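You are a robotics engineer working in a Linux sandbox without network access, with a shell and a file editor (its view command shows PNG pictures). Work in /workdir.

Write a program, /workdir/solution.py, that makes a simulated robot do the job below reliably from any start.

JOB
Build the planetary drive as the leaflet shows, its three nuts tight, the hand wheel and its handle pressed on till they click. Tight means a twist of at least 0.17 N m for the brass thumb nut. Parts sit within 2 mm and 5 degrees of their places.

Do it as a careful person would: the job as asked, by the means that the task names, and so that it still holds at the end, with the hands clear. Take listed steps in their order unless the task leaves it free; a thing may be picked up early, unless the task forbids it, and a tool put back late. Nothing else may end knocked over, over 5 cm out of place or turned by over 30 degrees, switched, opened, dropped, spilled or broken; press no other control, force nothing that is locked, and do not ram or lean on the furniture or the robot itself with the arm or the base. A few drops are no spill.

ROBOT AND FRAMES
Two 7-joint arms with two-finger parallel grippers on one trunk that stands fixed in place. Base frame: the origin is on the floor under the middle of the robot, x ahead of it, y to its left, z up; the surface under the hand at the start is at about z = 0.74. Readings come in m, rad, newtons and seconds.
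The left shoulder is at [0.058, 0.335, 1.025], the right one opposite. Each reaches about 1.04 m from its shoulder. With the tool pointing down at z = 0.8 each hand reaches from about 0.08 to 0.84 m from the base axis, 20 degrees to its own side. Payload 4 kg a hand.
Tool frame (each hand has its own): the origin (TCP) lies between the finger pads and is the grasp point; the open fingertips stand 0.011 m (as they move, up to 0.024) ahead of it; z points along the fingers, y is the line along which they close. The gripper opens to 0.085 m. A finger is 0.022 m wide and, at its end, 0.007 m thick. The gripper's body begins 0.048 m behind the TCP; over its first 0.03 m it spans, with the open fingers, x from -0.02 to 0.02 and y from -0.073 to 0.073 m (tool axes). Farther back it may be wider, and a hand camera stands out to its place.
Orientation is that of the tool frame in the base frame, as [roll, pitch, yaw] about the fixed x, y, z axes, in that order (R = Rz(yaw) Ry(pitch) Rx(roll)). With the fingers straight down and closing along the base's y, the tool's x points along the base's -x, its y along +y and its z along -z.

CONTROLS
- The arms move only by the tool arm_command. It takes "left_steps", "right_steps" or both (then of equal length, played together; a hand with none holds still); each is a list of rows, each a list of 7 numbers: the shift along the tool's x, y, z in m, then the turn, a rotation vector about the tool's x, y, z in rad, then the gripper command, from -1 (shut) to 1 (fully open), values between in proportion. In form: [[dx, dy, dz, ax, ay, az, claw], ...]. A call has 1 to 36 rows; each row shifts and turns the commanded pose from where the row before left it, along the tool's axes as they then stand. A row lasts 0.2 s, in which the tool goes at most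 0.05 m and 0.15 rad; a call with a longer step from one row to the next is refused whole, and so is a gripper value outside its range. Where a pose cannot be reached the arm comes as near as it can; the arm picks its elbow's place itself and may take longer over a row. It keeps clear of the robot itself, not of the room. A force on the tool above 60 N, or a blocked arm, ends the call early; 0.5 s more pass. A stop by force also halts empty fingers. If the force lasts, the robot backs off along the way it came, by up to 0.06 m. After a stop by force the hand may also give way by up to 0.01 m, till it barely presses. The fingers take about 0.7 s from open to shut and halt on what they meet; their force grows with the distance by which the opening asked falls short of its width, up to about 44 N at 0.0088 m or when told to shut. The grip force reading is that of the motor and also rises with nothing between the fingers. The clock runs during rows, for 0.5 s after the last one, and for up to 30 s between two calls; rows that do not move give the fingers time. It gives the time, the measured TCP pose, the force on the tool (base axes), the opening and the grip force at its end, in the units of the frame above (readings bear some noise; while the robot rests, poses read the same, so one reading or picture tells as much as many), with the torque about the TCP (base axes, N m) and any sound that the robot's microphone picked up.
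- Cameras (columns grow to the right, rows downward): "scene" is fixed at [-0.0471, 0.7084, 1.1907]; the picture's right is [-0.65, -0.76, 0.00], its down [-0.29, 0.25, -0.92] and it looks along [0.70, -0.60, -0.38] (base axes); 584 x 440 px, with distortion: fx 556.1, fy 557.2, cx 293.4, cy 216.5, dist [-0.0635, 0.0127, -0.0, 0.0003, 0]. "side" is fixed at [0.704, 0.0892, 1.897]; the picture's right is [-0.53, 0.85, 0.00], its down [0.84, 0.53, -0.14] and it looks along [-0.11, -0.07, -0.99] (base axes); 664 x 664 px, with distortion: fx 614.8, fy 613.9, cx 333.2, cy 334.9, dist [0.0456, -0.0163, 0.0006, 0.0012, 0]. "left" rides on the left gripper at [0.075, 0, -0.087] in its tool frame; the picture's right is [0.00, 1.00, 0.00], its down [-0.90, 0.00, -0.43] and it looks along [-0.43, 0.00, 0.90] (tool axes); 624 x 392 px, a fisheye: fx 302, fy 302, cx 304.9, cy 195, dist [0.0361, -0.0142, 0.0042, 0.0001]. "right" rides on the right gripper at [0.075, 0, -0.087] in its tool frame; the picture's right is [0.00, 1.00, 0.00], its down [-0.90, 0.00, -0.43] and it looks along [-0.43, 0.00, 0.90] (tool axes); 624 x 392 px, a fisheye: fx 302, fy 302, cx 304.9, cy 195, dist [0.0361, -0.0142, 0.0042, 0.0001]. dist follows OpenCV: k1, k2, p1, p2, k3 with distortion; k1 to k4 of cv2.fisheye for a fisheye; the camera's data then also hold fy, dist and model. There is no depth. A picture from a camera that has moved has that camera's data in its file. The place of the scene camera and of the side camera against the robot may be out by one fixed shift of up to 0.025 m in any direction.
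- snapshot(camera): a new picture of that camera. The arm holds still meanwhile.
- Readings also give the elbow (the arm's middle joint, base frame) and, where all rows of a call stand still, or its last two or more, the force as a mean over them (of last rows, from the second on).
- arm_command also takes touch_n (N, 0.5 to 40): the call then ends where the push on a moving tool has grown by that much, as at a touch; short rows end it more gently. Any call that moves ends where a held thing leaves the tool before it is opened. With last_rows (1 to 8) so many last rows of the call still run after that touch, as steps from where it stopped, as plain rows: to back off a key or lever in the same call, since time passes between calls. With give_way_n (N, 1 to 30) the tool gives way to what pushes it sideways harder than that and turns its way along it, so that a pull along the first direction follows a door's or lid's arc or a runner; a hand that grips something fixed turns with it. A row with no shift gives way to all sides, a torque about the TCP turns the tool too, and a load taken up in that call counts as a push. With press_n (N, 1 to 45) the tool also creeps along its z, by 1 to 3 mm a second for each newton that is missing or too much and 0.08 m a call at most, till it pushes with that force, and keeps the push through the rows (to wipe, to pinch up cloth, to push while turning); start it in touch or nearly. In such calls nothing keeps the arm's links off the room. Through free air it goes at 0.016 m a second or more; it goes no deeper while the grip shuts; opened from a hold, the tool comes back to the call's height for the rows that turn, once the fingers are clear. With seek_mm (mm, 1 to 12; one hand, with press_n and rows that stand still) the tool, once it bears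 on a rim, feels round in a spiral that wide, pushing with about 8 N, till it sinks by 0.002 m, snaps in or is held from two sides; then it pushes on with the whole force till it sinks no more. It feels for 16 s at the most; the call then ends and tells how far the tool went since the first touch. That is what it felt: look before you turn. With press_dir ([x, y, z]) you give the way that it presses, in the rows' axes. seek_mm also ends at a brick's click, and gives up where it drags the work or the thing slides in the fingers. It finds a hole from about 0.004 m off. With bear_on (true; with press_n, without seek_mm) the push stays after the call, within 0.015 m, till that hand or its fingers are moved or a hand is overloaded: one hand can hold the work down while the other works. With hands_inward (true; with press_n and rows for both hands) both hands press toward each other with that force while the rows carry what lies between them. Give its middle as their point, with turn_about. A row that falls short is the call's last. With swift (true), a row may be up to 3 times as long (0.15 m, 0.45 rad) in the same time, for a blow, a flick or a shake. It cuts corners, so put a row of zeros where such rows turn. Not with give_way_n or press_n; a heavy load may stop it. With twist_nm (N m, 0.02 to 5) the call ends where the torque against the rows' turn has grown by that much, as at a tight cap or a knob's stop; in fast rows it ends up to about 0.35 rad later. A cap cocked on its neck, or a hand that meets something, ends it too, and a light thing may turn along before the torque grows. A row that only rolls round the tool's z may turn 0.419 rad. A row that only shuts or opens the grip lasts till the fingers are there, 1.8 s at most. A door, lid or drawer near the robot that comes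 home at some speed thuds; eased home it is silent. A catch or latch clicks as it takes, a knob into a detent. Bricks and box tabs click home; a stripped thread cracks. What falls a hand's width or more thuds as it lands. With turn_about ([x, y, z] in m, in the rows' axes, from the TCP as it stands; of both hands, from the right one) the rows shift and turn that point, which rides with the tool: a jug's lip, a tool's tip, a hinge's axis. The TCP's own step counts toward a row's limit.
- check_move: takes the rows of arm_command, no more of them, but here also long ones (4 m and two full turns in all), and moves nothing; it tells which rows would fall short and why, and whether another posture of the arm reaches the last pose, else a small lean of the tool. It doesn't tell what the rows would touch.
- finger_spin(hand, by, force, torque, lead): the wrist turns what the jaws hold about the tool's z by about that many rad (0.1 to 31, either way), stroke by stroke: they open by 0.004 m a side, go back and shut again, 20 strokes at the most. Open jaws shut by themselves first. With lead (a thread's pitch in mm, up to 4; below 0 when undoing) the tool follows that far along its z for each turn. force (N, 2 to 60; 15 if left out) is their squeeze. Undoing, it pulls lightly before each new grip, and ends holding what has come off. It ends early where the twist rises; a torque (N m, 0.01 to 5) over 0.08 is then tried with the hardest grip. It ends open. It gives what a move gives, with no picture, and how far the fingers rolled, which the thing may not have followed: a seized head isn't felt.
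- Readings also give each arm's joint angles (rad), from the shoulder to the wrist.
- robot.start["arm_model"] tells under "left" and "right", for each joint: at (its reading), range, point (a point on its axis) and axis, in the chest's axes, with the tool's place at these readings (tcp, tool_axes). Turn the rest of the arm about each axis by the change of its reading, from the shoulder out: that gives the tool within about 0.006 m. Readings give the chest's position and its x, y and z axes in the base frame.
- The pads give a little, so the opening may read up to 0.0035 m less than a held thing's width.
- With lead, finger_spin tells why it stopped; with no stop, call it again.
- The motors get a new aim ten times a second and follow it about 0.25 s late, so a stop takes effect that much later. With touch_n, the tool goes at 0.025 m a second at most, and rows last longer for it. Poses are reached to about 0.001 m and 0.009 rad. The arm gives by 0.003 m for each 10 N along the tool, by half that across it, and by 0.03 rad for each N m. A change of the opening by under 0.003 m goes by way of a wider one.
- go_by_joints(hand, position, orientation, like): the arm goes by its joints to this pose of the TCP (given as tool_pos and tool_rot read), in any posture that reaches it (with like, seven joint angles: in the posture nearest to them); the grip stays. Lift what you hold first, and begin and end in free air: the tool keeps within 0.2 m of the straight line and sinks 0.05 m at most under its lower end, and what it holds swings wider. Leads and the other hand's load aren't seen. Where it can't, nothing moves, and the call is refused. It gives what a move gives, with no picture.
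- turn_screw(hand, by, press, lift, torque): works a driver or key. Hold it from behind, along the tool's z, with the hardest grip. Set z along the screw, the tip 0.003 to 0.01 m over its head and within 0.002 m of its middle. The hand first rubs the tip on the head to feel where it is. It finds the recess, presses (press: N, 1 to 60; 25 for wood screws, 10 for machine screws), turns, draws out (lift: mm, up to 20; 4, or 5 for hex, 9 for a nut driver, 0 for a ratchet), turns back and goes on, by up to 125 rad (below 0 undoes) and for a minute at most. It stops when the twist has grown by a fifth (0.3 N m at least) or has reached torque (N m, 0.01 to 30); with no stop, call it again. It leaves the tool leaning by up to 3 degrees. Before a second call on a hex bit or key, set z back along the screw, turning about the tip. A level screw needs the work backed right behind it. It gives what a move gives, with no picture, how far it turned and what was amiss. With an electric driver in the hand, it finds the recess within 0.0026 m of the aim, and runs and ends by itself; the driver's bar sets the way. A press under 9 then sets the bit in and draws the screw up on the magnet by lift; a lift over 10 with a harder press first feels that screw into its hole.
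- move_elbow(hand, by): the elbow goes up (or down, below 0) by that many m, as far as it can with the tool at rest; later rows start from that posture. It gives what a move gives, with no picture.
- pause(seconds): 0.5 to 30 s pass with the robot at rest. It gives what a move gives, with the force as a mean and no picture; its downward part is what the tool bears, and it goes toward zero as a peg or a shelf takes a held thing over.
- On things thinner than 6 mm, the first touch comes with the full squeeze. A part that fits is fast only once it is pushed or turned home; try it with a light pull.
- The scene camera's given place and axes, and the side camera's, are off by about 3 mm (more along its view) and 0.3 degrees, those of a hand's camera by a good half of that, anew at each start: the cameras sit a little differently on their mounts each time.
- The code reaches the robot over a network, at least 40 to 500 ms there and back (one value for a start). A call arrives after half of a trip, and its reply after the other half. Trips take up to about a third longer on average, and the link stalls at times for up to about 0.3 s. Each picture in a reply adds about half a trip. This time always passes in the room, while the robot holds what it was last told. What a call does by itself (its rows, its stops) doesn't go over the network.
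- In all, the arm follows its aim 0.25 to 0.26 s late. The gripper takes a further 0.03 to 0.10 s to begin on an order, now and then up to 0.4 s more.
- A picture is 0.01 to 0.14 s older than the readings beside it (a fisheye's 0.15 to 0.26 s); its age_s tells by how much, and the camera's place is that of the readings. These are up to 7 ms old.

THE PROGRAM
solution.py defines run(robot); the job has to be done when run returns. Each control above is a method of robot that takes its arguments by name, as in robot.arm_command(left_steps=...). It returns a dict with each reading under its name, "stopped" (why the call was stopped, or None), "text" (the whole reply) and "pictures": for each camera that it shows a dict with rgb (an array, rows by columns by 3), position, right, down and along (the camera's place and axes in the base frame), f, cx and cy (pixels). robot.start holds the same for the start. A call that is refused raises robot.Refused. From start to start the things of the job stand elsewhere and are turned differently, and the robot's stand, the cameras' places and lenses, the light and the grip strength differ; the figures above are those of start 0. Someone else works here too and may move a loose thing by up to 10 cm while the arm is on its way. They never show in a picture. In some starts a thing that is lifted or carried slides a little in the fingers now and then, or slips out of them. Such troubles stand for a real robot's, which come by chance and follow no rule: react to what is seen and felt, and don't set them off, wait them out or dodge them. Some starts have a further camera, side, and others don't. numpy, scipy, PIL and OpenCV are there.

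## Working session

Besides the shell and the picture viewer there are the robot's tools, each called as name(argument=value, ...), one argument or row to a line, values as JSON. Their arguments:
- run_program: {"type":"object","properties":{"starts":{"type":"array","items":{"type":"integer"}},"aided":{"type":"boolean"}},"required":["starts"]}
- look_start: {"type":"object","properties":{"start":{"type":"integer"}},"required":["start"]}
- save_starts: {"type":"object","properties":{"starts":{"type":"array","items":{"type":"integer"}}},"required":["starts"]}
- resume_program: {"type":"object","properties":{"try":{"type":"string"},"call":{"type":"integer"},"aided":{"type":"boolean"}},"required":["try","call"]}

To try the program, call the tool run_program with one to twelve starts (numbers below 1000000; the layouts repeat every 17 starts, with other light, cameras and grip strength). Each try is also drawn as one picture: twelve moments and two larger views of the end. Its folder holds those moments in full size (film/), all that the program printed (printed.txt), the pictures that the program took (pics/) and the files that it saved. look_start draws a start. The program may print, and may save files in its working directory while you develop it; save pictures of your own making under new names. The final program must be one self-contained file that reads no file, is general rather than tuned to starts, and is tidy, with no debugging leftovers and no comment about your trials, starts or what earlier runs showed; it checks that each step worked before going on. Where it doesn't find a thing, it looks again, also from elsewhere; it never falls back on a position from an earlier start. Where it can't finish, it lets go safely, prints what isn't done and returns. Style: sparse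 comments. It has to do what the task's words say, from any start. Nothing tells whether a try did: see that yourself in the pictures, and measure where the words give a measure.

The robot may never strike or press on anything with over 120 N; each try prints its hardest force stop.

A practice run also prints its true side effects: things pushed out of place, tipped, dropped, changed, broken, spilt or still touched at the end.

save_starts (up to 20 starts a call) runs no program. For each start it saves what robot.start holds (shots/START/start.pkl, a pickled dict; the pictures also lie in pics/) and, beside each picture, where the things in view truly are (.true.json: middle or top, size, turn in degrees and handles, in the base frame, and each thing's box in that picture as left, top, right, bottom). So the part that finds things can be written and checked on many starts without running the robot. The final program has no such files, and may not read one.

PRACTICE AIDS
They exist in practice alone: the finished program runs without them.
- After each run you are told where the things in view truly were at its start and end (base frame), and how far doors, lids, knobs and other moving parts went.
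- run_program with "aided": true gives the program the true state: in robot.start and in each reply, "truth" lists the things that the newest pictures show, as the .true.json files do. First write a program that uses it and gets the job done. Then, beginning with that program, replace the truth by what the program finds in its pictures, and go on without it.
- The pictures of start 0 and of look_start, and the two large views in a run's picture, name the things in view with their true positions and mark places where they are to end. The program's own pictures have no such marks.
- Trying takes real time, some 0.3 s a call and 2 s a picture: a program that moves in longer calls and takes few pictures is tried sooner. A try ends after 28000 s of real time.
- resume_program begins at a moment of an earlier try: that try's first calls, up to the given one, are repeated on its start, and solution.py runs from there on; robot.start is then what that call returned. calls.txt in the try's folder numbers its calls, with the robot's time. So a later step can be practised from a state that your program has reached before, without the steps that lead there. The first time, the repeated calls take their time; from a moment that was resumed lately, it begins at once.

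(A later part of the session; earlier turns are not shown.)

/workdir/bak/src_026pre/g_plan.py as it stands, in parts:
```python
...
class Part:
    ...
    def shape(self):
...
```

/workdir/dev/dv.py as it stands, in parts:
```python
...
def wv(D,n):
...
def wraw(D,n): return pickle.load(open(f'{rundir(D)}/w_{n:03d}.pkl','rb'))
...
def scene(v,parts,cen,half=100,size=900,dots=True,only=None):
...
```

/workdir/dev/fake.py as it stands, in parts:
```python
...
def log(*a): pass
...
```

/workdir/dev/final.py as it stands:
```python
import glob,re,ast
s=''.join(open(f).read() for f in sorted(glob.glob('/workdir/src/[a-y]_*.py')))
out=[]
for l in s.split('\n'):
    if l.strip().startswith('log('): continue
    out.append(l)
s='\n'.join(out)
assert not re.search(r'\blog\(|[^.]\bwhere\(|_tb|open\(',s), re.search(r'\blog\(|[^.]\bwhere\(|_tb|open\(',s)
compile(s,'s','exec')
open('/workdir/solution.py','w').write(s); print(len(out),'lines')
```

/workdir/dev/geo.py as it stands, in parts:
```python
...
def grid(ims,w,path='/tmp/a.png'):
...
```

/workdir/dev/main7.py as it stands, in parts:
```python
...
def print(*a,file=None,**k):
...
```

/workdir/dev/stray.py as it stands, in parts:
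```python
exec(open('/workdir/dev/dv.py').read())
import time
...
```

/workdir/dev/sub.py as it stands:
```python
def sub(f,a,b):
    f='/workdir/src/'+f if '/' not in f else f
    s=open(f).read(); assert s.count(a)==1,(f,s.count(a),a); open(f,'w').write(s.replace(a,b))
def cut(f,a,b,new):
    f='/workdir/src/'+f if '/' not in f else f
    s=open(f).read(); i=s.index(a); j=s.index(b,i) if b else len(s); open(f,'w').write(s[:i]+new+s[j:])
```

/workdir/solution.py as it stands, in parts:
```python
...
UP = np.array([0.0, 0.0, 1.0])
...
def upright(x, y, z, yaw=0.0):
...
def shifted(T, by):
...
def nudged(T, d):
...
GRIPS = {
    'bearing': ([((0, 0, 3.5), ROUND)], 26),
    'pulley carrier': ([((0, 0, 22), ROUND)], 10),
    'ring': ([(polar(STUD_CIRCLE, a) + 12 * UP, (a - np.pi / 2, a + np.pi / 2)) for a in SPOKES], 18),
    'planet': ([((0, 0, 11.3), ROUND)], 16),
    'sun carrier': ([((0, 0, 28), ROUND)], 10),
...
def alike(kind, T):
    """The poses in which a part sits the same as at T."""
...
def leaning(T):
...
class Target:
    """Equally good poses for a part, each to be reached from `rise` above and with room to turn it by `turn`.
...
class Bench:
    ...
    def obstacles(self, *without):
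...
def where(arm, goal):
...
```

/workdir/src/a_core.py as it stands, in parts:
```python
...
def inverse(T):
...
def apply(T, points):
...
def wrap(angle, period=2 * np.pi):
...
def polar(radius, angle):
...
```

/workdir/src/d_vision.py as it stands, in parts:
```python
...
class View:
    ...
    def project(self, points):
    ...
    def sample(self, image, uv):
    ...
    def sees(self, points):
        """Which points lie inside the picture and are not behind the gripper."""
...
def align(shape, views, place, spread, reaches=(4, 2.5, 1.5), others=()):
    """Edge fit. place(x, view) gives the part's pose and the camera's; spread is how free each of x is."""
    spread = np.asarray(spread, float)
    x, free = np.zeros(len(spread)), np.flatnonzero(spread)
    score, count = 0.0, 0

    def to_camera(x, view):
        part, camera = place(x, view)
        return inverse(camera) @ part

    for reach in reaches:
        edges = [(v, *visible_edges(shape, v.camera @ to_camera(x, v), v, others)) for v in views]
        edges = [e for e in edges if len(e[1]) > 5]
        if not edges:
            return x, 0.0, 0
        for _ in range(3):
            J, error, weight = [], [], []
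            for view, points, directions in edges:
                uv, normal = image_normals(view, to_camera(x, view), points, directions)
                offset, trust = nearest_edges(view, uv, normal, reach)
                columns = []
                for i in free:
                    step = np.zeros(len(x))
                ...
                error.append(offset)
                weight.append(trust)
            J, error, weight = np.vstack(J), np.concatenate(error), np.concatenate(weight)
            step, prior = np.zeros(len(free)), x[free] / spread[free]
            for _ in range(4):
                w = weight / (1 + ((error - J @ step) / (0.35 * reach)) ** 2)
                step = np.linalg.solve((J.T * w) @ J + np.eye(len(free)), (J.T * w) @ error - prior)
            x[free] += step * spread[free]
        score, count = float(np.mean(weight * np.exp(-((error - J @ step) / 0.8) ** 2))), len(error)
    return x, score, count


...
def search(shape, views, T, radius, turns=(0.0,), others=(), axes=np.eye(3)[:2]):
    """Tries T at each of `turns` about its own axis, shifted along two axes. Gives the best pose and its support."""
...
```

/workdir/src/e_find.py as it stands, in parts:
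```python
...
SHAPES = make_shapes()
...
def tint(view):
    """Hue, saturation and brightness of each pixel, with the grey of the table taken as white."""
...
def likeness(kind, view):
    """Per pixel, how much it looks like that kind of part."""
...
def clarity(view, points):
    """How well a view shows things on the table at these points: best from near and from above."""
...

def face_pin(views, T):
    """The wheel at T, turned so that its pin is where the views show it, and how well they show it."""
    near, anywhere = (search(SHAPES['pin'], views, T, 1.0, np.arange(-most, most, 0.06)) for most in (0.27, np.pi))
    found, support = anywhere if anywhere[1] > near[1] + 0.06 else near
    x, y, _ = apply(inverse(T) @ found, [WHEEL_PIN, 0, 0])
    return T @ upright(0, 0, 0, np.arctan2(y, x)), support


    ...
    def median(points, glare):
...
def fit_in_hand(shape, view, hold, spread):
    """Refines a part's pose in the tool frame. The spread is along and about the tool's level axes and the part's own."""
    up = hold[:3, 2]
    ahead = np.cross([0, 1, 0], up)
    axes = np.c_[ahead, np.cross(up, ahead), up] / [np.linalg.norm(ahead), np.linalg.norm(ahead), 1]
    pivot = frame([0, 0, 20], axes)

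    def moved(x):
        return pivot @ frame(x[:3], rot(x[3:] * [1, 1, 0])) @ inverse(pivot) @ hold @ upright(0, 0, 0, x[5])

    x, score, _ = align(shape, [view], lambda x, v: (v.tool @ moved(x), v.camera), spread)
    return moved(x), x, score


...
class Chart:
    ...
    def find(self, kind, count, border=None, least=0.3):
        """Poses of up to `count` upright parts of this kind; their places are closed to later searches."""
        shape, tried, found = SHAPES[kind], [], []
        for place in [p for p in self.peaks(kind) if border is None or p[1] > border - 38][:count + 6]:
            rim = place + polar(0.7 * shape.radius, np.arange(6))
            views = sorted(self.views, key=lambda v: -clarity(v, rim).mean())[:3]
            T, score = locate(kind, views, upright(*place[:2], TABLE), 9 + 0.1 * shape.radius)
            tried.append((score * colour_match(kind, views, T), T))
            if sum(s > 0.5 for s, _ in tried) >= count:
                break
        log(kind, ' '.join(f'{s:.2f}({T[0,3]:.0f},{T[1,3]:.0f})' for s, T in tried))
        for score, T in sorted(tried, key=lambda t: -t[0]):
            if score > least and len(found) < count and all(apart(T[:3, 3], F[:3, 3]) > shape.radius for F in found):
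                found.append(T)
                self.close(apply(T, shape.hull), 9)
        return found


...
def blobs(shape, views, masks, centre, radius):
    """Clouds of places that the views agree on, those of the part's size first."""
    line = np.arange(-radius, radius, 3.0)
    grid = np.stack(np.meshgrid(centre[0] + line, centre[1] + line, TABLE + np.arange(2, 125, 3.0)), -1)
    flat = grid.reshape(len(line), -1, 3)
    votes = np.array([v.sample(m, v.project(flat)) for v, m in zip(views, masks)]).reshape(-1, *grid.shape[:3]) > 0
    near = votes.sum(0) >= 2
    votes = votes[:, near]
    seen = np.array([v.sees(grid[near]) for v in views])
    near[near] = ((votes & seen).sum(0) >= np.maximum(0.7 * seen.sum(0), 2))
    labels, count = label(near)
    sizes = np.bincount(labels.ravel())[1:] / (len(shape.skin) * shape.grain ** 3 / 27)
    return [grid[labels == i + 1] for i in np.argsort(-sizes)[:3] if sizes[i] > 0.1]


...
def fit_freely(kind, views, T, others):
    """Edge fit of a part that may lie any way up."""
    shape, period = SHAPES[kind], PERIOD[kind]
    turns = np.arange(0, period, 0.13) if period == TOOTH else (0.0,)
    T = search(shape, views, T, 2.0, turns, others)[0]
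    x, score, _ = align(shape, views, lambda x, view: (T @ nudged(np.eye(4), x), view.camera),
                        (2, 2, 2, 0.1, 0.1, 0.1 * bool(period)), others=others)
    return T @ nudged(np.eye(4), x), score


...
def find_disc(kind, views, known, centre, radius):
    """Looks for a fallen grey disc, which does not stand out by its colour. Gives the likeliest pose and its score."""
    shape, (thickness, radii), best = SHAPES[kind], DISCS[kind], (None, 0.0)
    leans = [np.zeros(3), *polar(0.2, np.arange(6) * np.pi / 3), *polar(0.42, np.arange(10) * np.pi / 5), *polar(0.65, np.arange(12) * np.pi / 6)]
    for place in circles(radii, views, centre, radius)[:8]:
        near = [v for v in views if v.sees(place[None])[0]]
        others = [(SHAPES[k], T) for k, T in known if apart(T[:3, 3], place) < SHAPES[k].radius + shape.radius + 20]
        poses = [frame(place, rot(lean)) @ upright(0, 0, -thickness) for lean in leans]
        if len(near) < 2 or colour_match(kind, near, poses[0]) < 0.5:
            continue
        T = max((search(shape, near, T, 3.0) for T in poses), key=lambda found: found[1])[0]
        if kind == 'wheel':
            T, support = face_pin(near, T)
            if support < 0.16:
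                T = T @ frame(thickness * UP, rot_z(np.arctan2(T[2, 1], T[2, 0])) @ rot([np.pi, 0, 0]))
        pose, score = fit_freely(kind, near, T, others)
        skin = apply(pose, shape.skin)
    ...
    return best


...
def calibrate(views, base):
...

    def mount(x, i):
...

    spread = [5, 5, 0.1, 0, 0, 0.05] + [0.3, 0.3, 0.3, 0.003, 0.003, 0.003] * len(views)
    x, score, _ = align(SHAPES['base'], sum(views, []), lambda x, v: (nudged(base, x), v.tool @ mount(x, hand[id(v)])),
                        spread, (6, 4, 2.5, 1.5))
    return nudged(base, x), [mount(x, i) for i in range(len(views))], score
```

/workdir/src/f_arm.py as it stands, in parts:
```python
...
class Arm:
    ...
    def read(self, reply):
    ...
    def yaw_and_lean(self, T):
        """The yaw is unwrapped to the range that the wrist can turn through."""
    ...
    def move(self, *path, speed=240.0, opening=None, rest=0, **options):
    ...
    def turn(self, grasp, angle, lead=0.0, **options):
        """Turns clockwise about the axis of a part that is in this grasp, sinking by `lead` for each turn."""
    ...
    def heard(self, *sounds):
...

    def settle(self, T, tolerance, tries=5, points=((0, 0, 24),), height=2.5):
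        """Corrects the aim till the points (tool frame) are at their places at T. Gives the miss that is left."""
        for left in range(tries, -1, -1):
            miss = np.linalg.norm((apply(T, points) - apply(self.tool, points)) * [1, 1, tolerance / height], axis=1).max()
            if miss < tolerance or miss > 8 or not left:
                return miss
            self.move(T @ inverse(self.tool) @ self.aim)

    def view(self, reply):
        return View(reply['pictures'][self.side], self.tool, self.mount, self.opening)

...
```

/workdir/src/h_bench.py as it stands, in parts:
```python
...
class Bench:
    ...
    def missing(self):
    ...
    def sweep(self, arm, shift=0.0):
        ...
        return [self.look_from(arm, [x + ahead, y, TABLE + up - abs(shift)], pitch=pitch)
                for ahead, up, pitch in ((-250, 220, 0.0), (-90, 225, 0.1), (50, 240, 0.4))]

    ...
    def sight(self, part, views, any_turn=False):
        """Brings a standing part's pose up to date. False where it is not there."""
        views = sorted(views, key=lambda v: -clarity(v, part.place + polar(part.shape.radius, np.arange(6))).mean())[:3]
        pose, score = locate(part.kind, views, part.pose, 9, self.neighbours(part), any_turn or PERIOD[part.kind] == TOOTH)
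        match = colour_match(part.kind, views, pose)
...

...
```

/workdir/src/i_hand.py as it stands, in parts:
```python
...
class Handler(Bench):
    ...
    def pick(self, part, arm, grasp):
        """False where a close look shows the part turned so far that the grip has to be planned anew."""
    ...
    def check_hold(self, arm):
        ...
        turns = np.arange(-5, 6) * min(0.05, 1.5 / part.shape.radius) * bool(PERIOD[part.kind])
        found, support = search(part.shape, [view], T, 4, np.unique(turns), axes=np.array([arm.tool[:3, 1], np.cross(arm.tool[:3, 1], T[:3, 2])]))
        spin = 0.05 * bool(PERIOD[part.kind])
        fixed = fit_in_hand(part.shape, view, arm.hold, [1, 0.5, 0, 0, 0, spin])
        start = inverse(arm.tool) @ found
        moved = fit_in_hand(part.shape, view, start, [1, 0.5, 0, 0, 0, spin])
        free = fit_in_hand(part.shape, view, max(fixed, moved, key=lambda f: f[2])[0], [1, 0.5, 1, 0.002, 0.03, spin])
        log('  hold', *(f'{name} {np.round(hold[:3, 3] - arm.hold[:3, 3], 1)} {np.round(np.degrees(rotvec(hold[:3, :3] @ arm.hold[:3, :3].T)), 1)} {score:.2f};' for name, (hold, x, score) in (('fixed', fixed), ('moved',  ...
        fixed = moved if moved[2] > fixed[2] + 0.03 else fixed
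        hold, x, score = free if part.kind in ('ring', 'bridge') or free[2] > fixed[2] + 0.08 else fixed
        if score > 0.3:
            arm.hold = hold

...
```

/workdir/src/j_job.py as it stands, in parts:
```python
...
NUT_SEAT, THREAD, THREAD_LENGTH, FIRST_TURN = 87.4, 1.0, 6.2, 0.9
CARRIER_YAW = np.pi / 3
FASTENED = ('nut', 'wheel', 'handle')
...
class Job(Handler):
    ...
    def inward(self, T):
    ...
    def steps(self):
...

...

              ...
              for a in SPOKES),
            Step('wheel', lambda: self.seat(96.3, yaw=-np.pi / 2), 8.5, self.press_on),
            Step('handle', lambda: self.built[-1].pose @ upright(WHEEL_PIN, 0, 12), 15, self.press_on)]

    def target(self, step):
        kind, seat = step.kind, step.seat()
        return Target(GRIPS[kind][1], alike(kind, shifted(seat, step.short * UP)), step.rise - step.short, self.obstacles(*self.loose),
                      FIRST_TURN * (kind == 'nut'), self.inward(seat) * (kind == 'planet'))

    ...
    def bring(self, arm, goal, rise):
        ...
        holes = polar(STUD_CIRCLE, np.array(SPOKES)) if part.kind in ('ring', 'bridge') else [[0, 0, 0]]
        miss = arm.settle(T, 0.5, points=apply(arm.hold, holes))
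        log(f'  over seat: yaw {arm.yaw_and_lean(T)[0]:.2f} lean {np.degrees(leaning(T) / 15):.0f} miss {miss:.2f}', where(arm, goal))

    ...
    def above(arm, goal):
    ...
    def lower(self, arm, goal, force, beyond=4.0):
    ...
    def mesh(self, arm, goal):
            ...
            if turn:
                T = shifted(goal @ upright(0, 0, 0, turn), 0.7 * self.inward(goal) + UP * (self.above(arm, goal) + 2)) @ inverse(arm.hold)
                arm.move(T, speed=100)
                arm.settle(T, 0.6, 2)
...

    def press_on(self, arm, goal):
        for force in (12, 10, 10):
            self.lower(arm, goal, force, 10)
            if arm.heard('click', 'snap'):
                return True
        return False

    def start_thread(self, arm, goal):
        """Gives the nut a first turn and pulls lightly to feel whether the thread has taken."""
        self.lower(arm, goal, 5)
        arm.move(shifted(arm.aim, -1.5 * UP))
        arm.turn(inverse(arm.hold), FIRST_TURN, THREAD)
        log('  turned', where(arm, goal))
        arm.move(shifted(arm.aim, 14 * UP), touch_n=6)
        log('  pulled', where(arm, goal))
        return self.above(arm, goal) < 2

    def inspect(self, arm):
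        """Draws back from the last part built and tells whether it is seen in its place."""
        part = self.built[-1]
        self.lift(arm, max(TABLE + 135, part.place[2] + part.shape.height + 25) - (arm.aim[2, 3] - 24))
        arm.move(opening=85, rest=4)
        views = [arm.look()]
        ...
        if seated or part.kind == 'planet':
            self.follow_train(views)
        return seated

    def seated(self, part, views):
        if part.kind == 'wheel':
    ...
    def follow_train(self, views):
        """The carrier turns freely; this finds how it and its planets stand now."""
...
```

```bash
cd /workdir; awk '/===== 18 handle/,0' runs/037_start128/log.txt | grep  "lowered\|arm_command\|look" | sed -n 8,32p | cut -c1-150; awk '/===== 18 handle/,0' runs/037_start128/log.txt | grep -c "heard"; awk '/===== 18 handle/,0' runs/037_start128/log.txt | grep "heard" | cut -c1-200;  awk '/===== 18 handle/,0' runs/037_start128/log.txt | grep "lowered" | awk '{print $1, $0}' | sed 's/.*lowered \[\(.*\)\] rot.*/\1/' | awk '{printf "%s ", $3}'
```

```text
[581 991s]    ! arm_command ['stopped in row 1 (right hand): touch']
[581 991s]   lowered [ 0.62 -0.   13.15] rot [ 0.1 -0.1  0.2] F [-0.1  0.1  1.8] w 19.0
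[583 993s]    (look 86 right) [ 0.7  1.1  0.4  0.5 -0.4  1.6 -0.5]
[590 999s]    ! arm_command ['stopped in row 1 (right hand): touch']
[590 999s]   lowered [ 0.55  0.32 13.34] rot [ 0.5 -0.1  0.2] F [-1.5 -0.4  1.5] w 19.0
[591 1000s]    ! arm_command ['stopped in row 1 (right hand): touch']
[591 1000s]   lowered [ 0.55 -0.06 13.14] rot [ 0.2 -0.1  0.2] F [ 0.3 -1.   2.2] w 19.0
[592 1002s]    ! arm_command ['stopped in row 1 (right hand): touch']
[592 1002s]   lowered [ 1.11  0.04 13.15] rot [ 0.2 -0.5  0.2] F [-0.6 -0.9  2.2] w 19.0
[594 1003s]    (look 87 right) [ 0.7  1.1  0.4  0.4 -0.3  1.6 -0.6]
[599 1008s]    ! arm_command ['stopped in row 1 (right hand): touch']
[599 1008s]   lowered [-0.08 -0.02 12.3 ] rot [-0.1 -0.3  0.2] F [-0.4 -0.1  1.9] w 19.0
[600 1009s]    ! arm_command ['stopped in row 1 (right hand): touch']
[600 1009s]   lowered [-0.15 -0.52 10.8 ] rot [-0.1 -0.2  0.2] F [ 0.2 -0.6 -0.2] w 19.0
[601 1011s]    ! arm_command ['stopped in row 1 (right hand): touch']
[601 1011s]   lowered [-0.09 -0.95 -0.19] rot [ 0.  -0.6  0.2] F [-0.9 -0.5  1.9] w 19.0
[603 1012s]    (look 88 right) [ 0.7  1.   0.4  0.6 -0.3  1.5 -0.6]
[605 1015s]    ! arm_command ['stopped in row 1 (right hand): touch']
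[605 1015s]   lowered [ 0.78  0.13 12.4 ] rot [-0.1 -0.  -0.3] F [-0.5  0.4  1.2] w 19.0
[606 1016s]    ! arm_command ['stopped in row 1 (right hand): touch']
[606 1016s]   lowered [ 0.95 -0.33 12.1 ] rot [-0.2  0.3 -0.3] F [0.4 0.5 1.7] w 19.0
[607 1018s]    ! arm_command ['stopped in row 1 (right hand): touch']
[607 1018s]   lowered [ 1.35  0.33 12.1 ] rot [-0.1 -0.1 -0.4] F [ 0.3 -0.2  1.8] w 19.0
[609 1019s]    (look 89 right) [ 0.7  1.   0.4  0.6 -0.3  1.5 -0.5]
[613 1024s]    ! arm_command ['stopped in row 1 (right hand): touch']
1
[845 1286s]    ! arm_command ['heard: snap', 'stopped in row 1 (right hand): touch']
13.25 13.25 13.15 13.34 13.14 13.15 12.3 10.8 -0.19 12.4 12.1 12.1 -0.3 -0.4 -0.4 11.67 11.35 10.67 0.55 0.15 -0.05 0.16 -0.13 -0.34 12.34 3.55 2.94 1.25 0.75 0.85 0.65 0.55 0.54 0.25 0.15 0.15 -0.45 0.05 0.05 -0.35 0.05 0.15 -0.65 -0.05 0.05 0.05 -0.05 0.05 13.55 13.45 13.25 13.54 13.54 13.45 13.25 13.75 13.75 13.34 13.25 13.35 13.55 13.55 13.45 13.44 13.34 13.34 13.44 13.45 13.15 13.25 13.25 13.35 0.05 
```

```bash
cd /workdir; grep -n "look\|ASIDE" runs/037_start128/log.txt | awk '/58[0-9] |59[0-9] |6[0-2][0-9] /' | tail -12 | cut -c1-80; python - <<'E'
exec(open('/workdir/dev/dv.py').read())
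D='037_start128'
ims=[]
for n in (90,91,92,93,94,95,124,125):
    v=wv(D,n); c=wraw(D,n)
    W=[p for k,p in c['parts'] if k=='wheel'][0]
    parts=[('wheel',W)]+([('handle',v.tool@c['hold'])] if c['held'] else [])
    im=scene(v,parts,apply(W,[8,0,30]),half=110,size=480,dots=True); cv2.putText(im,str(n),(4,16),0,0.6,(255,255,0),1); ims.append(im)
grid(ims,4)
E
```

```text
435:[581 991s]   ASIDE after [1.  1.5 0. ]
436:[583 993s]    (look 86 right) [ 0.7  1.1  0.4  0.5 -0.4  1.6 -0.5]
445:[592 1002s]   ASIDE after [1.  1.5 0. ]
446:[594 1003s]    (look 87 right) [ 0.7  1.1  0.4  0.4 -0.3  1.6 -0.6]
455:[601 1011s]   ASIDE after [2.3 1.5 0. ]
456:[603 1012s]    (look 88 right) [ 0.7  1.   0.4  0.6 -0.3  1.5 -0.6]
465:[607 1018s]   ASIDE after [0.4 2.6 0. ]
466:[609 1019s]    (look 89 right) [ 0.7  1.   0.4  0.6 -0.3  1.5 -0.5]
475:[615 1026s]   ASIDE after [0.4 0.4 0. ]
476:[617 1028s]    (look 90 right) [ 0.7  1.1  0.4  0.6 -0.3  1.5 -0.5]
485:[625 1036s]   ASIDE after [1.7 2.6 0. ]
486:[627 1037s]    (look 91 right) [ 0.8  1.   0.4  0.8 -0.2  1.3 -0.6]
```

View /tmp/a.png

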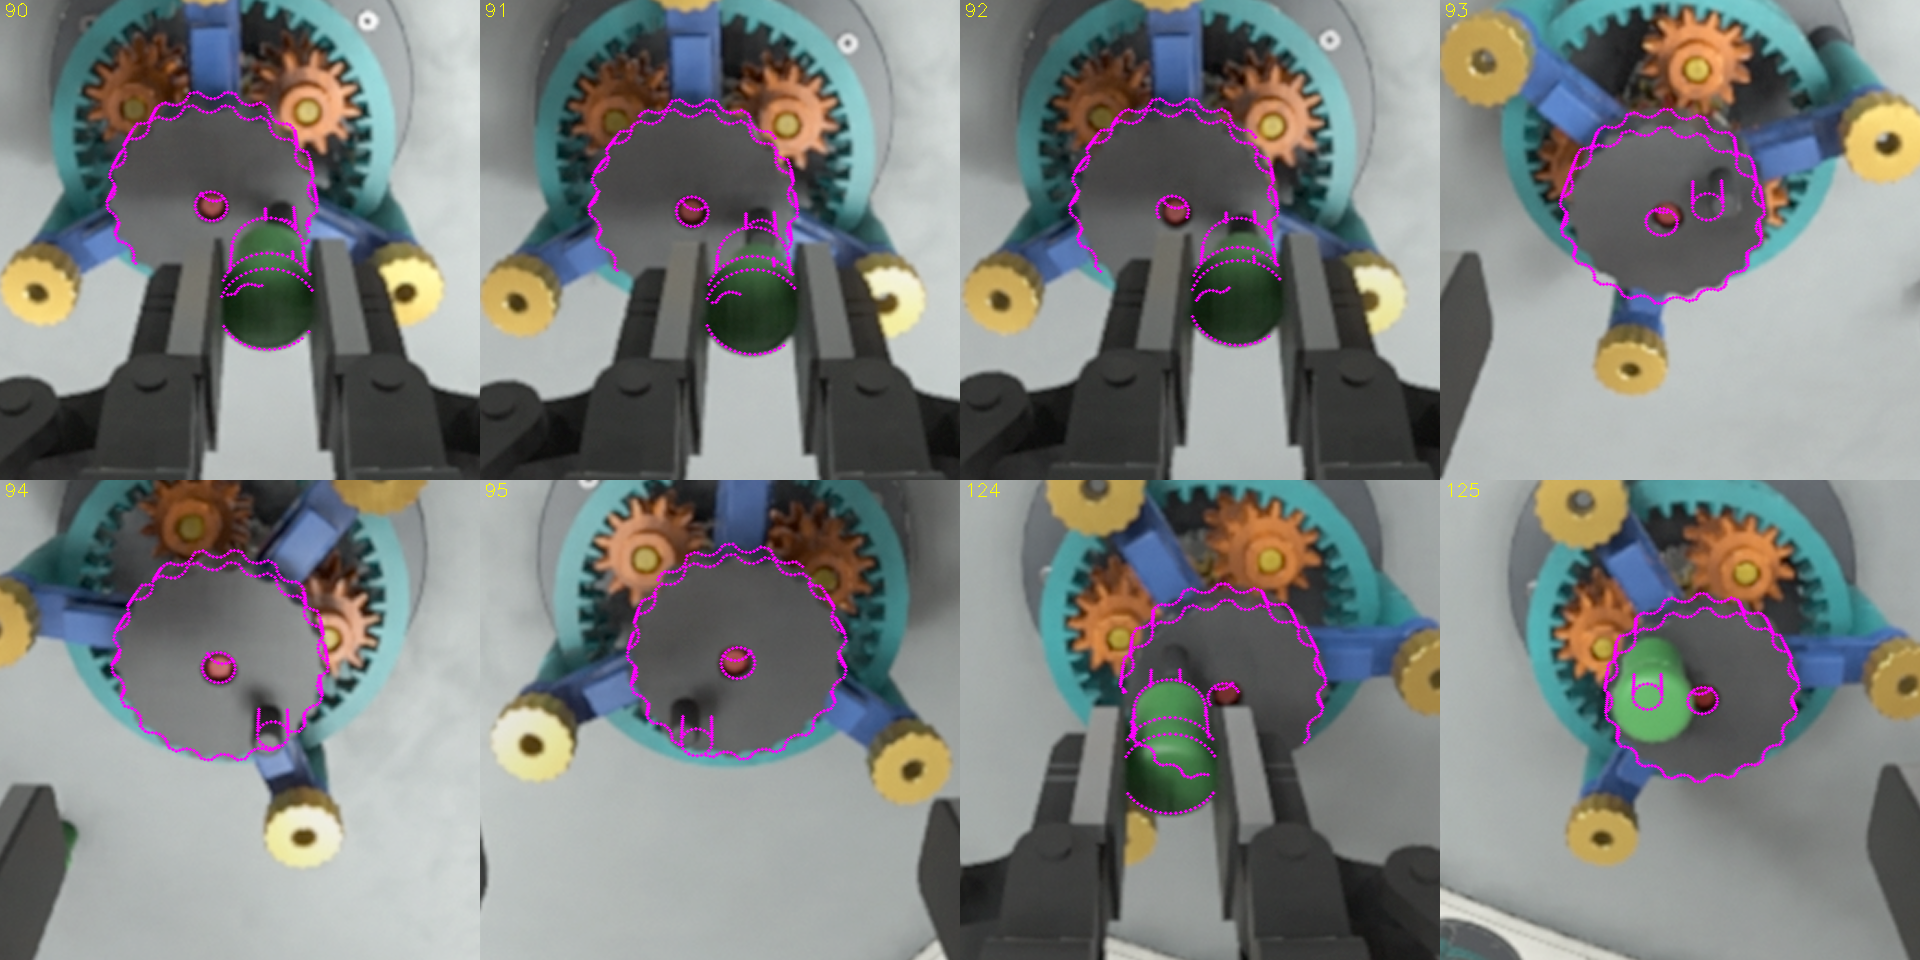

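```bash
cd /workdir; sed -n 1,42p runs/037_start129/log.txt | grep -v "^.*\] [a-z ]* 0\.[0-9][0-9](" | cut -c1-110 | head -36; python - <<'E'
exec(open('/workdir/dev/dv.py').read())
D='037_start129'
ims=[]
P=np.array([971,-217,750.])
import glob
for n in list(range(1,26))+[76,77,78,90,91,92]:
    v=wv(D,n)
    if v.sees(P[None])[0]:
        c=clarity(v,P[None])[0]; uv=v.project(P[None])[0]
        pts=P+polar(11,np.arange(0,6.28,0.3))
        L=v.sample(likeness('planet',v),v.project(pts)[None]).mean()
        print(n,np.round(uv),round(c,2),round(float(L),2),np.round(np.median(v.sample(tint(v),v.project(pts)[None])[0],0),2))
        im=scene(v,[],P,half=60,size=240,dots=False); cv2.putText(im,str(n),(4,16),0,0.6,(255,255,0),1); ims.append(im)
grid(ims,6)
E
```

```text
[0 0s]    (look 1 left) [-0.1  0.2 -0.7  1.5  0.2  1.5  2.6]
[0 0s]    (look 2 right) [-0.2  0.5 -0.8  1.3  0.4  1.4  2.5]
[3 5s]    (look 3 left) [-0.1  0.3 -0.7  1.7  0.3  1.   2.8]
[5 12s]    (look 4 left) [-0.5  0.1 -0.5  2.   0.1  1.   3. ]
[7 14s]    (look 5 left) [-0.4  0.4 -0.5  1.7  0.3  1.   2.8]
[9 16s]    (look 6 left) [-0.3  0.5 -0.4  1.5  0.4  0.8  2.7]
[11 18s]    (look 7 left) [ 0.2  0.9 -0.5  1.1  0.4  1.3  2.8]
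[13 22s]    (look 8 left) [ 0.3  0.8 -0.2  1.1  0.1  1.2  1.5]
[15 26s]    (look 9 left) [ 0.5  0.8  0.2  1.1 -0.1  1.2  0.1]
[17 29s]    (look 10 left) [ 0.6  0.9  0.5  1.1 -0.4  1.3 -1.2]
[20 37s]    (look 11 right) [-0.2  0.3 -1.   1.9  0.3  1.1  2.7]
[22 38s]    (look 12 right) [-0.1  0.6 -0.8  1.6  0.5  1.1  2.6]
[24 40s]    (look 13 right) [-0.1  0.6 -0.7  1.4  0.6  0.9  2.6]
[26 42s]    (look 14 right) [ 0.5  1.2 -0.7  0.5  0.6  1.6  2.9]
[28 46s]    (look 15 right) [ 0.5  1.1 -0.5  0.5  0.4  1.5  1.4]
[30 50s]    (look 16 right) [ 0.6  1.1 -0.3  0.5  0.2  1.5 -0. ]
[32 54s]    (look 17 right) [ 0.6  1.1 -0.1  0.6  0.1  1.5 -1.5]
[32 54s] base [615.03  90.   740.26] -0.0004714896892314827 0.6112898705390146
[32 54s] [-0.9   0.37  0.34] [ 1.8 -4.8  3.6]
[32 54s] [-1.23  0.63  0.08] [-6.5  0.6 -4.5]
[32 54s] STATE 00 call 32
[32 54s] ===== 0 bearing
[35 73s]    (look 18 right) [-0.1  0.8 -1.3  1.9  0.8  1.1  2.2]
[37 75s]    (look 19 right) [-0.1  0.9 -1.1  1.6  0.9  1.2  2.4]
[40 78s]    (look 20 right) [-0.1  0.9 -1.   1.4  1.1  1.   2.3]
[44 90s]    (look 21 left) [-0.3  0.3 -0.   2.2  0.   0.7  3.1]
[46 92s]    (look 22 left) [-0.4  0.5 -0.3  1.8  0.2  0.8  2.9]
[48 94s]    (look 23 left) [-0.3  0.6 -0.2  1.6  0.4  0.6  2.8]
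[48 94s] planet 
[48 94s] INJECT [-0.1  1.8  0. ]
[48 94s] direct [0.2, 1.6]
5 [ 41. 303.] 0.02 0.33 [31.82  0.08  1.57]
6 [ 19. 205.] 0.02 0.0 [16.19  0.04  1.58]
13 [235. 228.] 0.11 0.96 [21.94  0.74  1.15]
14 [  7. 264.] 0.04 1.0 [21.86  0.78  1.03]
92 [296. 272.] 0.06 1.0 [23.29  0.77  1.38]
```

View /tmp/a.png

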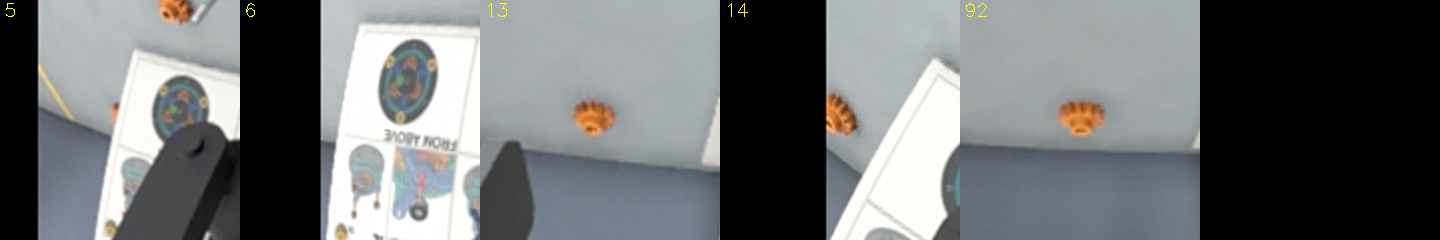

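```bash
cd /workdir; cat > /tmp/e.py <<'E'
import sys; sys.path.insert(0,'/workdir/dev')
from sub import *
J='j_job.py'
sub('e_find.py','''def face_pin(views, T):''','''def clearest(views, points):
    """Up to three views that show these points well."""
    ranked = sorted(((clarity(v, points).mean(), v) for v in views), key=lambda pair: -pair[0])
    return [v for value, v in ranked[:3] if value >= 0.25 * ranked[0][0]]


def face_pin(views, T):''')
sub('e_find.py','''            rim = place + polar(0.7 * shape.radius, np.arange(6))
            views = sorted(self.views, key=lambda v: -clarity(v, rim).mean())[:3]
''','''            views = clearest(self.views, place + polar(0.7 * shape.radius, np.arange(6)))
''')
sub('h_bench.py','''        views = sorted(views, key=lambda v: -clarity(v, part.place + polar(part.shape.radius, np.arange(6))).mean())[:3]
''','''        views = clearest(views, part.place + polar(part.shape.radius, np.arange(6)))
''')
sub('h_bench.py','''((-250, 220, 0.0), (-90, 225, 0.1), (50, 240, 0.4))]''','''((-250, 220, 0.0), (-90, 225, 0.1), (50, 240, 0.4), (180, 240, 0.35))]''')
sub('h_bench.py','g[-7:]','g[-8:]')
cut(J,"    def press_on(self","    def start_thread(",'''    def press_on(self, arm, goal):
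        """Presses till the part clicks, but no further where it has landed on the rim."""
        for force in (12, 16, 20):
            self.lower(arm, goal, force, 10)
            if arm.heard('click', 'snap'):
                return True
            if self.above(arm, goal) > 5:
                break
        return False

    def press_handle(self, arm, goal):
        """Presses the handle on, and cranks the wheel back where it has turned under it."""
        if not self.press_on(arm, goal):
            return False
        x, y, _ = (inverse(self.base.pose) @ arm.tool @ arm.hold)[:3, 3]
        angle = wrap(np.arctan2(y, x) - WHEEL_YAW)
        log(f'  wheel off by {np.degrees(angle):.1f}')
        if abs(angle) > 0.06:
            arm.turn(inverse(self.base.pose) @ arm.aim, angle, twist_nm=0.3)
        return True

''')
sub(J,"CARRIER_YAW = np.pi / 3","CARRIER_YAW, WHEEL_YAW = np.pi / 3, -np.pi / 2")
sub(J,"yaw=-np.pi / 2), 8.5","yaw=WHEEL_YAW), 8.5")
sub(J,"15, self.press_on)]","15, self.press_handle)]")
sub(J,'''            self.follow_train(views)
            if step and step.kind in self.missing()''','''            self.follow_train(views)
            if step and step.kind == 'handle':
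                self.seated(self.built[-1], views)
            if step and step.kind in self.missing()''')
E
python /tmp/e.py; grep -h "lowered" -B1 runs/03[26]*/log.txt runs/02[89]*/log.txt | grep -A1 "heard: snap" | grep lowered | awk '{print}' | sed 's/.*lowered \[\(.*\)\] rot.*/\1/' | awk '{printf "%s ", $3}'; echo; for f in runs/03[26]*/log.txt runs/02[89]*/log.txt; do awk '/===== 17 wheel/,0' $f | grep -c lowered; done | tr '\n' ' '; cat dev/fake.py | head -40
```

```text
-1.32 -1.1 -0.99 -0.48 -0.69 -0.88 -0.77 -0.57 -0.73 -0.92 -0.97 -0.55 -0.6 -0.11 -0.68 -0.68 -0.21 -0.71 -0.54 -0.23 0.91 -0.77 0.37 -0.78 -0.83 -0.62 -0.78 -0.29 -1.2 -0.4 0.64 -1.11 -0.43 -0.52 -0.78 -0.99 -1.02 -0.82 
2 2 2 2 2 2 2 2 0 0 0 0 2 2 2 2 2 2 0 2 2 2 2 2 # offline planner check from state_00.pkl of runs: fake.py RUN ...
exec(open('/workdir/dev/dv.py').read())
for f in sorted(glob.glob('/workdir/src/[f-y]_*.py')): exec(open(f).read())
import time
np.set_printoptions(suppress=True)
def log(*a): pass
class R: pass
def load(D,k=0):
    r=R(); r.start=pickle.load(open(f'/workdir/shots/{int(rundir(D).split("start")[-1])%17}/start.pkl','rb'))
    job=Job(r); st=state(D,k)
    job.base=Part('base',st['base']); job.leaflet=st['leaflet']; job.border=st['border']; job.clutter=st['clutter']
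    job.loose=[Part(*p) for p in st['loose']]; job.built=[Part(*p) for p in st['built']]; job.active=job.arms[st['active']]
    for a,(m,aim,asked,held,hold),sh in zip(job.arms,st['arms'],st['shoulders']): a.mount,a.aim,a.asked,a.shoulder=m,aim,asked,sh
    return job
if __name__=='__main__':
  for D in sys.argv[1:]:
    job=load(D); print(D,np.round(job.base.place),len(job.loose)); line=[]
    for step in job.steps():
        t=time.time(); kind=step.kind; out=''; tg=job.target(step)
        for k in range(3):
            parts=[p for p in job.loose if p.kind==kind]
            cost,ch,part=min([(*job.plan_direct(p,tg),p) for p in parts],key=lambda a:a[0])
            if cost>9:
                c2,ch2,p2=min([(*job.plan_relay(p),p) for p in parts],key=lambda a:a[0])
                if c2+6<cost:
                    arm,H=ch2; g=job.best_spot(arm,H,p2.pose@H,job.free_spots(p2))[1]
                    out+=f' relay{np.degrees(leaning(H)/15):.0f}'; p2.pose=g; job.active=arm; arm.aim=g@H; continue
            break
        if ch is None: line.append(kind+' FAIL'); job.loose.remove(part); part.pose=step.seat(); job.built.append(part); continue
        arm,H=ch; job.active=arm
        g=tg.best(arm,H,part.pose@H)[1]
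        if kind=='planet': out+=f' rad{np.degrees(np.arcsin(min(1,abs(job.inward(g)@(g@H)[:3,0])))):.0f}'
        line.append(f'{kind[:6]} {arm.side[0]} c{cost:.0f} L{np.degrees(leaning(H)/15):.0f} g{clearance(part.pose@H,part.width+SPARE,job.obstacles(part)):.0f}/{clearance(g@H,part.width+6,job.obstacles(part)):.0f}'+out)
        arm.aim=g@H; job.loose.remove(part); part.pose=step.seat(); job.built.append(part)
    print('  '+' | '.join(line))
```

```bash
cd /workdir; python - <<'E'
import glob,re,pickle,numpy as np
for f in sorted(glob.glob('/workdir/runs/0[123]*/log.txt')):
    L=open(f).read().split('\n'); base=None; pick=None; tg=None
    for i,l in enumerate(L):
        m=re.search(r'\] base \[(.*?)\]',l)
        if m and len(m[1].split())==3: base=np.array(m[1].split(),float)
        m=re.search(r'pick (\D+) (left|right) \[(.*?)\]',l)
        if m: pick=(m[1],np.array(m[3].split(),float))
        if 'gripped' in l: tg=l
        if 'left the tool' in l and '!' in l and pick:
            row=re.search(r'row (\d+)',l)[1]; c=[int(x) for x in re.match(r'\[(\d+) (\d+)',l).groups()]; c0=[int(x) for x in re.match(r'\[(\d+) (\d+)',tg).groups()]
            t=next((re.search(r'traced .* at \[(.*?)\] tilt (\d+)',x) for x in L[i:i+60] if re.search(r'traced %s .* at'%pick[0],x)),None)
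            p=np.array(t[1].split(),float) if t else None
            print(f.split('/')[3],pick[0],'call+',c[0]-c0[0],'row',row,'dt',c[1]-c0[1],'pick-base',base is not None and round(np.linalg.norm((pick[1]-base)[:2])),
              t and ('moved',round(np.linalg.norm((p-pick[1])[:2])),'to base',base is not None and round(np.linalg.norm((p-base)[:2])),'tilt',t[2]))
E
```

```text
024_start43 bearing call+ 2 row 7 dt 4 pick-base 342 None
025_start52 bearing call+ 2 row 17 dt 5 pick-base 402 None
025_start52 bridge call+ 2 row 9 dt 4 pick-base 416 None
028_start105 bridge call+ 2 row 2 dt 2 pick-base 395 ('moved', 4, 'to base', 393, 'tilt', '1')
029_start113 ring call+ 2 row 8 dt 3 pick-base 218 ('moved', 37, 'to base', 182, 'tilt', '0')
029_start113 handle call+ 2 row 13 dt 5 pick-base 388 ('moved', 228, 'to base', 161, 'tilt', '83')
032_start108 planet call+ 2 row 8 dt 3 pick-base 354 ('moved', 50, 'to base', 304, 'tilt', '0')
032_start108 sun call+ 2 row 9 dt 4 pick-base 235 ('moved', 70, 'to base', 165, 'tilt', '0')
032_start108 bridge call+ 2 row 1 dt 2 pick-base 384 ('moved', 5, 'to base', 380, 'tilt', '0')
032_start108 nut call+ 2 row 3 dt 3 pick-base 325 ('moved', 51, 'to base', 372, 'tilt', '179')
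032_start108 nut call+ 2 row 9 dt 3 pick-base 161 ('moved', 63, 'to base', 106, 'tilt', '1')
032_start114 ring call+ 2 row 2 dt 2 pick-base 197 ('moved', 4, 'to base', 200, 'tilt', '0')
036_start120 ring call+ 11 row 3 dt 17 pick-base 214 ('moved', 241, 'to base', 29, 'tilt', '8')
036_start120 nut call+ 2 row 7 dt 2 pick-base 356 ('moved', 23, 'to base', 333, 'tilt', '90')
036_start124 ring call+ 2 row 9 dt 4 pick-base 209 ('moved', 68, 'to base', 142, 'tilt', '0')
037_start129 ring call+ 2 row 12 dt 4 pick-base 356 ('moved', 161, 'to base', 195, 'tilt', '0')
```

```bash
cd /workdir; python dev/final.py; cat > dev/lint.py <<'E'
import ast,sys,collections
src=open('/workdir/solution.py').read(); t=ast.parse(src)
for f in [n for n in ast.walk(t) if isinstance(n,ast.FunctionDef)]:
    st={n.id for n in ast.walk(f) if isinstance(n,ast.Name) and isinstance(n.ctx,ast.Store)}|{a.arg for a in f.args.args}
    ld={n.id for n in ast.walk(f) if isinstance(n,ast.Name) and isinstance(n.ctx,ast.Load)}
    u=st-ld-{'_','self'}
    if u: print('unused in',f.name,u)
names=collections.Counter([n.id for n in ast.walk(t) if isinstance(n,ast.Name) and isinstance(n.ctx,ast.Load)]+[n.attr for n in ast.walk(t) if isinstance(n,ast.Attribute) and isinstance(n.ctx,ast.Load)])
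defs=[n.name for n in ast.walk(t) if isinstance(n,(ast.FunctionDef,ast.ClassDef))]+[n.id for b in t.body if isinstance(b,ast.Assign) for n in ast.walk(b) if isinstance(n,ast.Name) and isinstance(n.ctx,ast.Store)]+[n.attr for n in ast.walk(t) if isinstance(n,ast.Attribute) and isinstance(n.ctx,ast.Store)]
print('never used',{d for d in defs if not names[d] and d not in('run','__init__')})
print('longest',max(map(len,src.split('\n'))),'over 130:',[i+1 for i,l in enumerate(src.split('\n')) if len(l)>130])
E
python dev/lint.py
```

```text
1921 lines
unused in blobs {'count'}
unused in edges {'eye'}
unused in check_hold {'x', 'support'}
unused in bring {'miss'}
never used set()
longest 146 over 130: [699, 1242, 1528, 1629, 1680, 1734]
```

```bash
cd /workdir; cat > /tmp/e.py <<'E'
import sys; sys.path.insert(0,'/workdir/dev')
from sub import *
J='j_job.py'
sub('e_find.py','labels, count = label(near)','labels = label(near)[0]')
sub('e_find.py','''    leans = [np.zeros(3), *polar(0.2, np.arange(6) * np.pi / 3), *polar(0.42, np.arange(10) * np.pi / 5), *polar(0.65, np.arange(12) * np.pi / 6)]
''','''    leans = [polar(tilt, 2 * np.pi * i / n) for tilt, n in ((0.0, 1), (0.2, 6), (0.42, 10), (0.65, 12)) for i in range(n)]
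''')
sub('i_hand.py','''        found, support = search(part.shape, [view], T, 4, np.unique(turns), axes=np.array([arm.tool[:3, 1], np.cross(arm.tool[:3, 1], T[:3, 2])]))
''','''        axes = np.array([arm.tool[:3, 1], np.cross(arm.tool[:3, 1], T[:3, 2])])
        found = search(part.shape, [view], T, 4, np.unique(turns), axes=axes)[0]
''')
sub('i_hand.py','''        start = inverse(arm.tool) @ found
        moved = fit_in_hand(part.shape, view, start, [1, 0.5, 0, 0, 0, spin])
        free = fit_in_hand(part.shape, view, max(fixed, moved, key=lambda f: f[2])[0], [1, 0.5, 1, 0.002, 0.03, spin])
''','''        moved = fit_in_hand(part.shape, view, inverse(arm.tool) @ found, [1, 0.5, 0, 0, 0, spin])
        free = fit_in_hand(part.shape, view, max(fixed, moved, key=lambda f: f[1])[0], [1, 0.5, 1, 0.002, 0.03, spin])
''')
sub('i_hand.py','for name, (hold, x, score) in','for name, (hold, score) in')
sub('i_hand.py','''        fixed = moved if moved[2] > fixed[2] + 0.03 else fixed
        hold, x, score = free if part.kind in ('ring', 'bridge') or free[2] > fixed[2] + 0.08 else fixed
''','''        fixed = moved if moved[1] > fixed[1] + 0.03 else fixed
        hold, score = free if part.kind in ('ring', 'bridge') or free[1] > fixed[1] + 0.08 else fixed
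''')
sub('e_find.py','''    x, score, _ = align(shape, [view], lambda x, v: (v.tool @ moved(x), v.camera), spread)
    return moved(x), x, score''','''    x, score = align(shape, [view], lambda x, v: (v.tool @ moved(x), v.camera), spread)
    return moved(x), score''')
sub('e_find.py','''    x, score, _ = align(shape, views, lambda x, view: (T @ nudged(np.eye(4), x), view.camera),
                        (2, 2, 2, 0.1, 0.1, 0.1 * bool(period)), others=others)''','''    x, score = align(shape, views, lambda x, view: (T @ nudged(np.eye(4), x), view.camera),
                     (2, 2, 2, 0.1, 0.1, 0.1 * bool(period)), others=others)''')
sub('e_find.py','''    x, score, _ = align(SHAPES['base'], sum(views, []), lambda x, v: (nudged(base, x), v.tool @ mount(x, hand[id(v)])),
                        spread, (6, 4, 2.5, 1.5))''','''    x, score = align(SHAPES['base'], sum(views, []), lambda x, v: (nudged(base, x), v.tool @ mount(x, hand[id(v)])),
                     spread, (6, 4, 2.5, 1.5))''')
sub('d_vision.py','    score, count = 0.0, 0\n','    score = 0.0\n')
sub('d_vision.py','return x, 0.0, 0','return x, 0.0')
sub('d_vision.py','''        score, count = float(np.mean(weight * np.exp(-((error - J @ step) / 0.8) ** 2))), len(error)
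    return x, score, count''','''        score = float(np.mean(weight * np.exp(-((error - J @ step) / 0.8) ** 2)))
    return x, score''')
sub('d_vision.py','x, score, _ = align(','x, score = align(')
sub('d_vision.py','''spread is how free each of x is."""''','''spread is how free each of x is.

    Gives x and a score, 0 to 1."""''')
sub(J,'''        miss = arm.settle(T, 0.5, points=apply(arm.hold, holes))
        log(f'  over seat: yaw {arm.yaw_and_lean(T)[0]:.2f} lean {np.degrees(leaning(T) / 15):.0f} miss {miss:.2f}', where(arm, goal))''','''        arm.settle(T, 0.5, points=apply(arm.hold, holes))
        log(f'  over seat: yaw {arm.yaw_and_lean(T)[0]:.2f} lean {np.degrees(leaning(T) / 15):.0f}', where(arm, goal))''')
cut('f_arm.py','    def settle(','    def view(','''    def settle(self, T, tolerance, tries=5, points=((0, 0, 24),), height=2.5):
        """Corrects the aim till the points (tool frame) are at their places at T."""
        for _ in range(tries):
            miss = np.linalg.norm((apply(T, points) - apply(self.tool, points)) * [1, 1, tolerance / height], axis=1).max()
            if not tolerance <= miss <= 8:
                return
            self.move(T @ inverse(self.tool) @ self.aim)

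''')
sub(J,'''        return Target(GRIPS[kind][1], alike(kind, shifted(seat, step.short * UP)), step.rise - step.short, self.obstacles(*self.loose),
                      FIRST_TURN * (kind == 'nut'), self.inward(seat) * (kind == 'planet'))''','''        return Target(GRIPS[kind][1], alike(kind, shifted(seat, step.short * UP)), step.rise - step.short,
                      self.obstacles(*self.loose), FIRST_TURN * (kind == 'nut'), self.inward(seat) * (kind == 'planet'))''')
sub(J,'''                T = shifted(goal @ upright(0, 0, 0, turn), 0.7 * self.inward(goal) + UP * (self.above(arm, goal) + 2)) @ inverse(arm.hold)
''','''                by = 0.7 * self.inward(goal) + UP * (self.above(arm, goal) + 2)
                T = shifted(goal @ upright(0, 0, 0, turn), by) @ inverse(arm.hold)
''')
E
python /tmp/e.py; grep -n "align(" src/*.py | cut -c1-120; grep -n "= arm.settle\|return arm.settle" src/*.py; python dev/final.py; python dev/lint.py; awk 'length>125' solution.py
```

```text
src/d_vision.py:86:def align(shape, views, place, spread, reaches=(4, 2.5, 1.5), others=()):
src/d_vision.py:128:    x, score = align(shape, views, lambda x, view: (nudged(T, x), view.camera), spread, reaches, oth
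src/e_find.py:102:    x, score = align(shape, [view], lambda x, v: (v.tool @ moved(x), v.camera), spread)
src/e_find.py:242:    x, score = align(shape, views, lambda x, view: (T @ nudged(np.eye(4), x), view.camera),
src/e_find.py:343:    x, score = align(SHAPES['base'], sum(views, []), lambda x, v: (nudged(base, x), v.tool @ mount(x, 
1924 lines
unused in edges {'eye'}
never used set()
longest 134 over 130: [1244, 1737]
        return np.exp(-(wrap(hue - middle, 360) / width) ** 4) * ramp(saturation, *(0.1, 0.3) if kind == 'nut' else (0.2, 0.4))
    guesses = [frame(base[:3, 3] + [x, y, 3], rot([0, -np.pi / 3, 0])) for x in (160, 220, 280) for y in range(-150, 151, 60)]
            similar = abs(HUES[other][0] - HUES[kind][0]) < 24 if {kind, other} <= set(HUES) else not {kind, other} & set(HUES)
    """Moves T till the part fills its outlines: (view, pixels to cover, tree of those it may cover). Gives it and the misfit."""
        return self.held is not None and (self.opening < self.held.width - 5 or 'left the tool' in (self.reply['stopped'] or ''))
        return len(z) + 0.5 * np.sum(z > TABLE + 190) + np.abs(np.diff(z)).sum() / 15, [lifted(T, h) for T, h in zip(poses, z)]
        return [kind for kind, count in STOCK.items() for _ in range(count - sum(p.kind == kind for p in self.loose + self.built))]
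                self.loose += [Part(kind, T) for T in self.chart(views, centre, radius + 40).find(kind, 1, self.border, 0.45)]
        self.seize(part, arm, T, UP * np.clip(TABLE + part.shape.height + 4 - hand_corners(T, part.width)[:, 2].min(), 12, 22))
    """`seat` gives the part's place, `rise` is how far above that it first touches, and the hand lets go `short` above it."""
            *(Step('nut', lambda a=a: self.seat(NUT_SEAT, STUD_CIRCLE, a), 9, self.start_thread, self.screw_down, THREAD_LENGTH)
        """Lowers a gear without pushing, as the carriers tip easily. Where its teeth land on others, it is turned a little."""
        pose, score = fit_pose(part.shape, views, part.pose, (1, 1, 1, 0, 0, 0.1 * bool(PERIOD[part.kind])), others=self.around(part))
```

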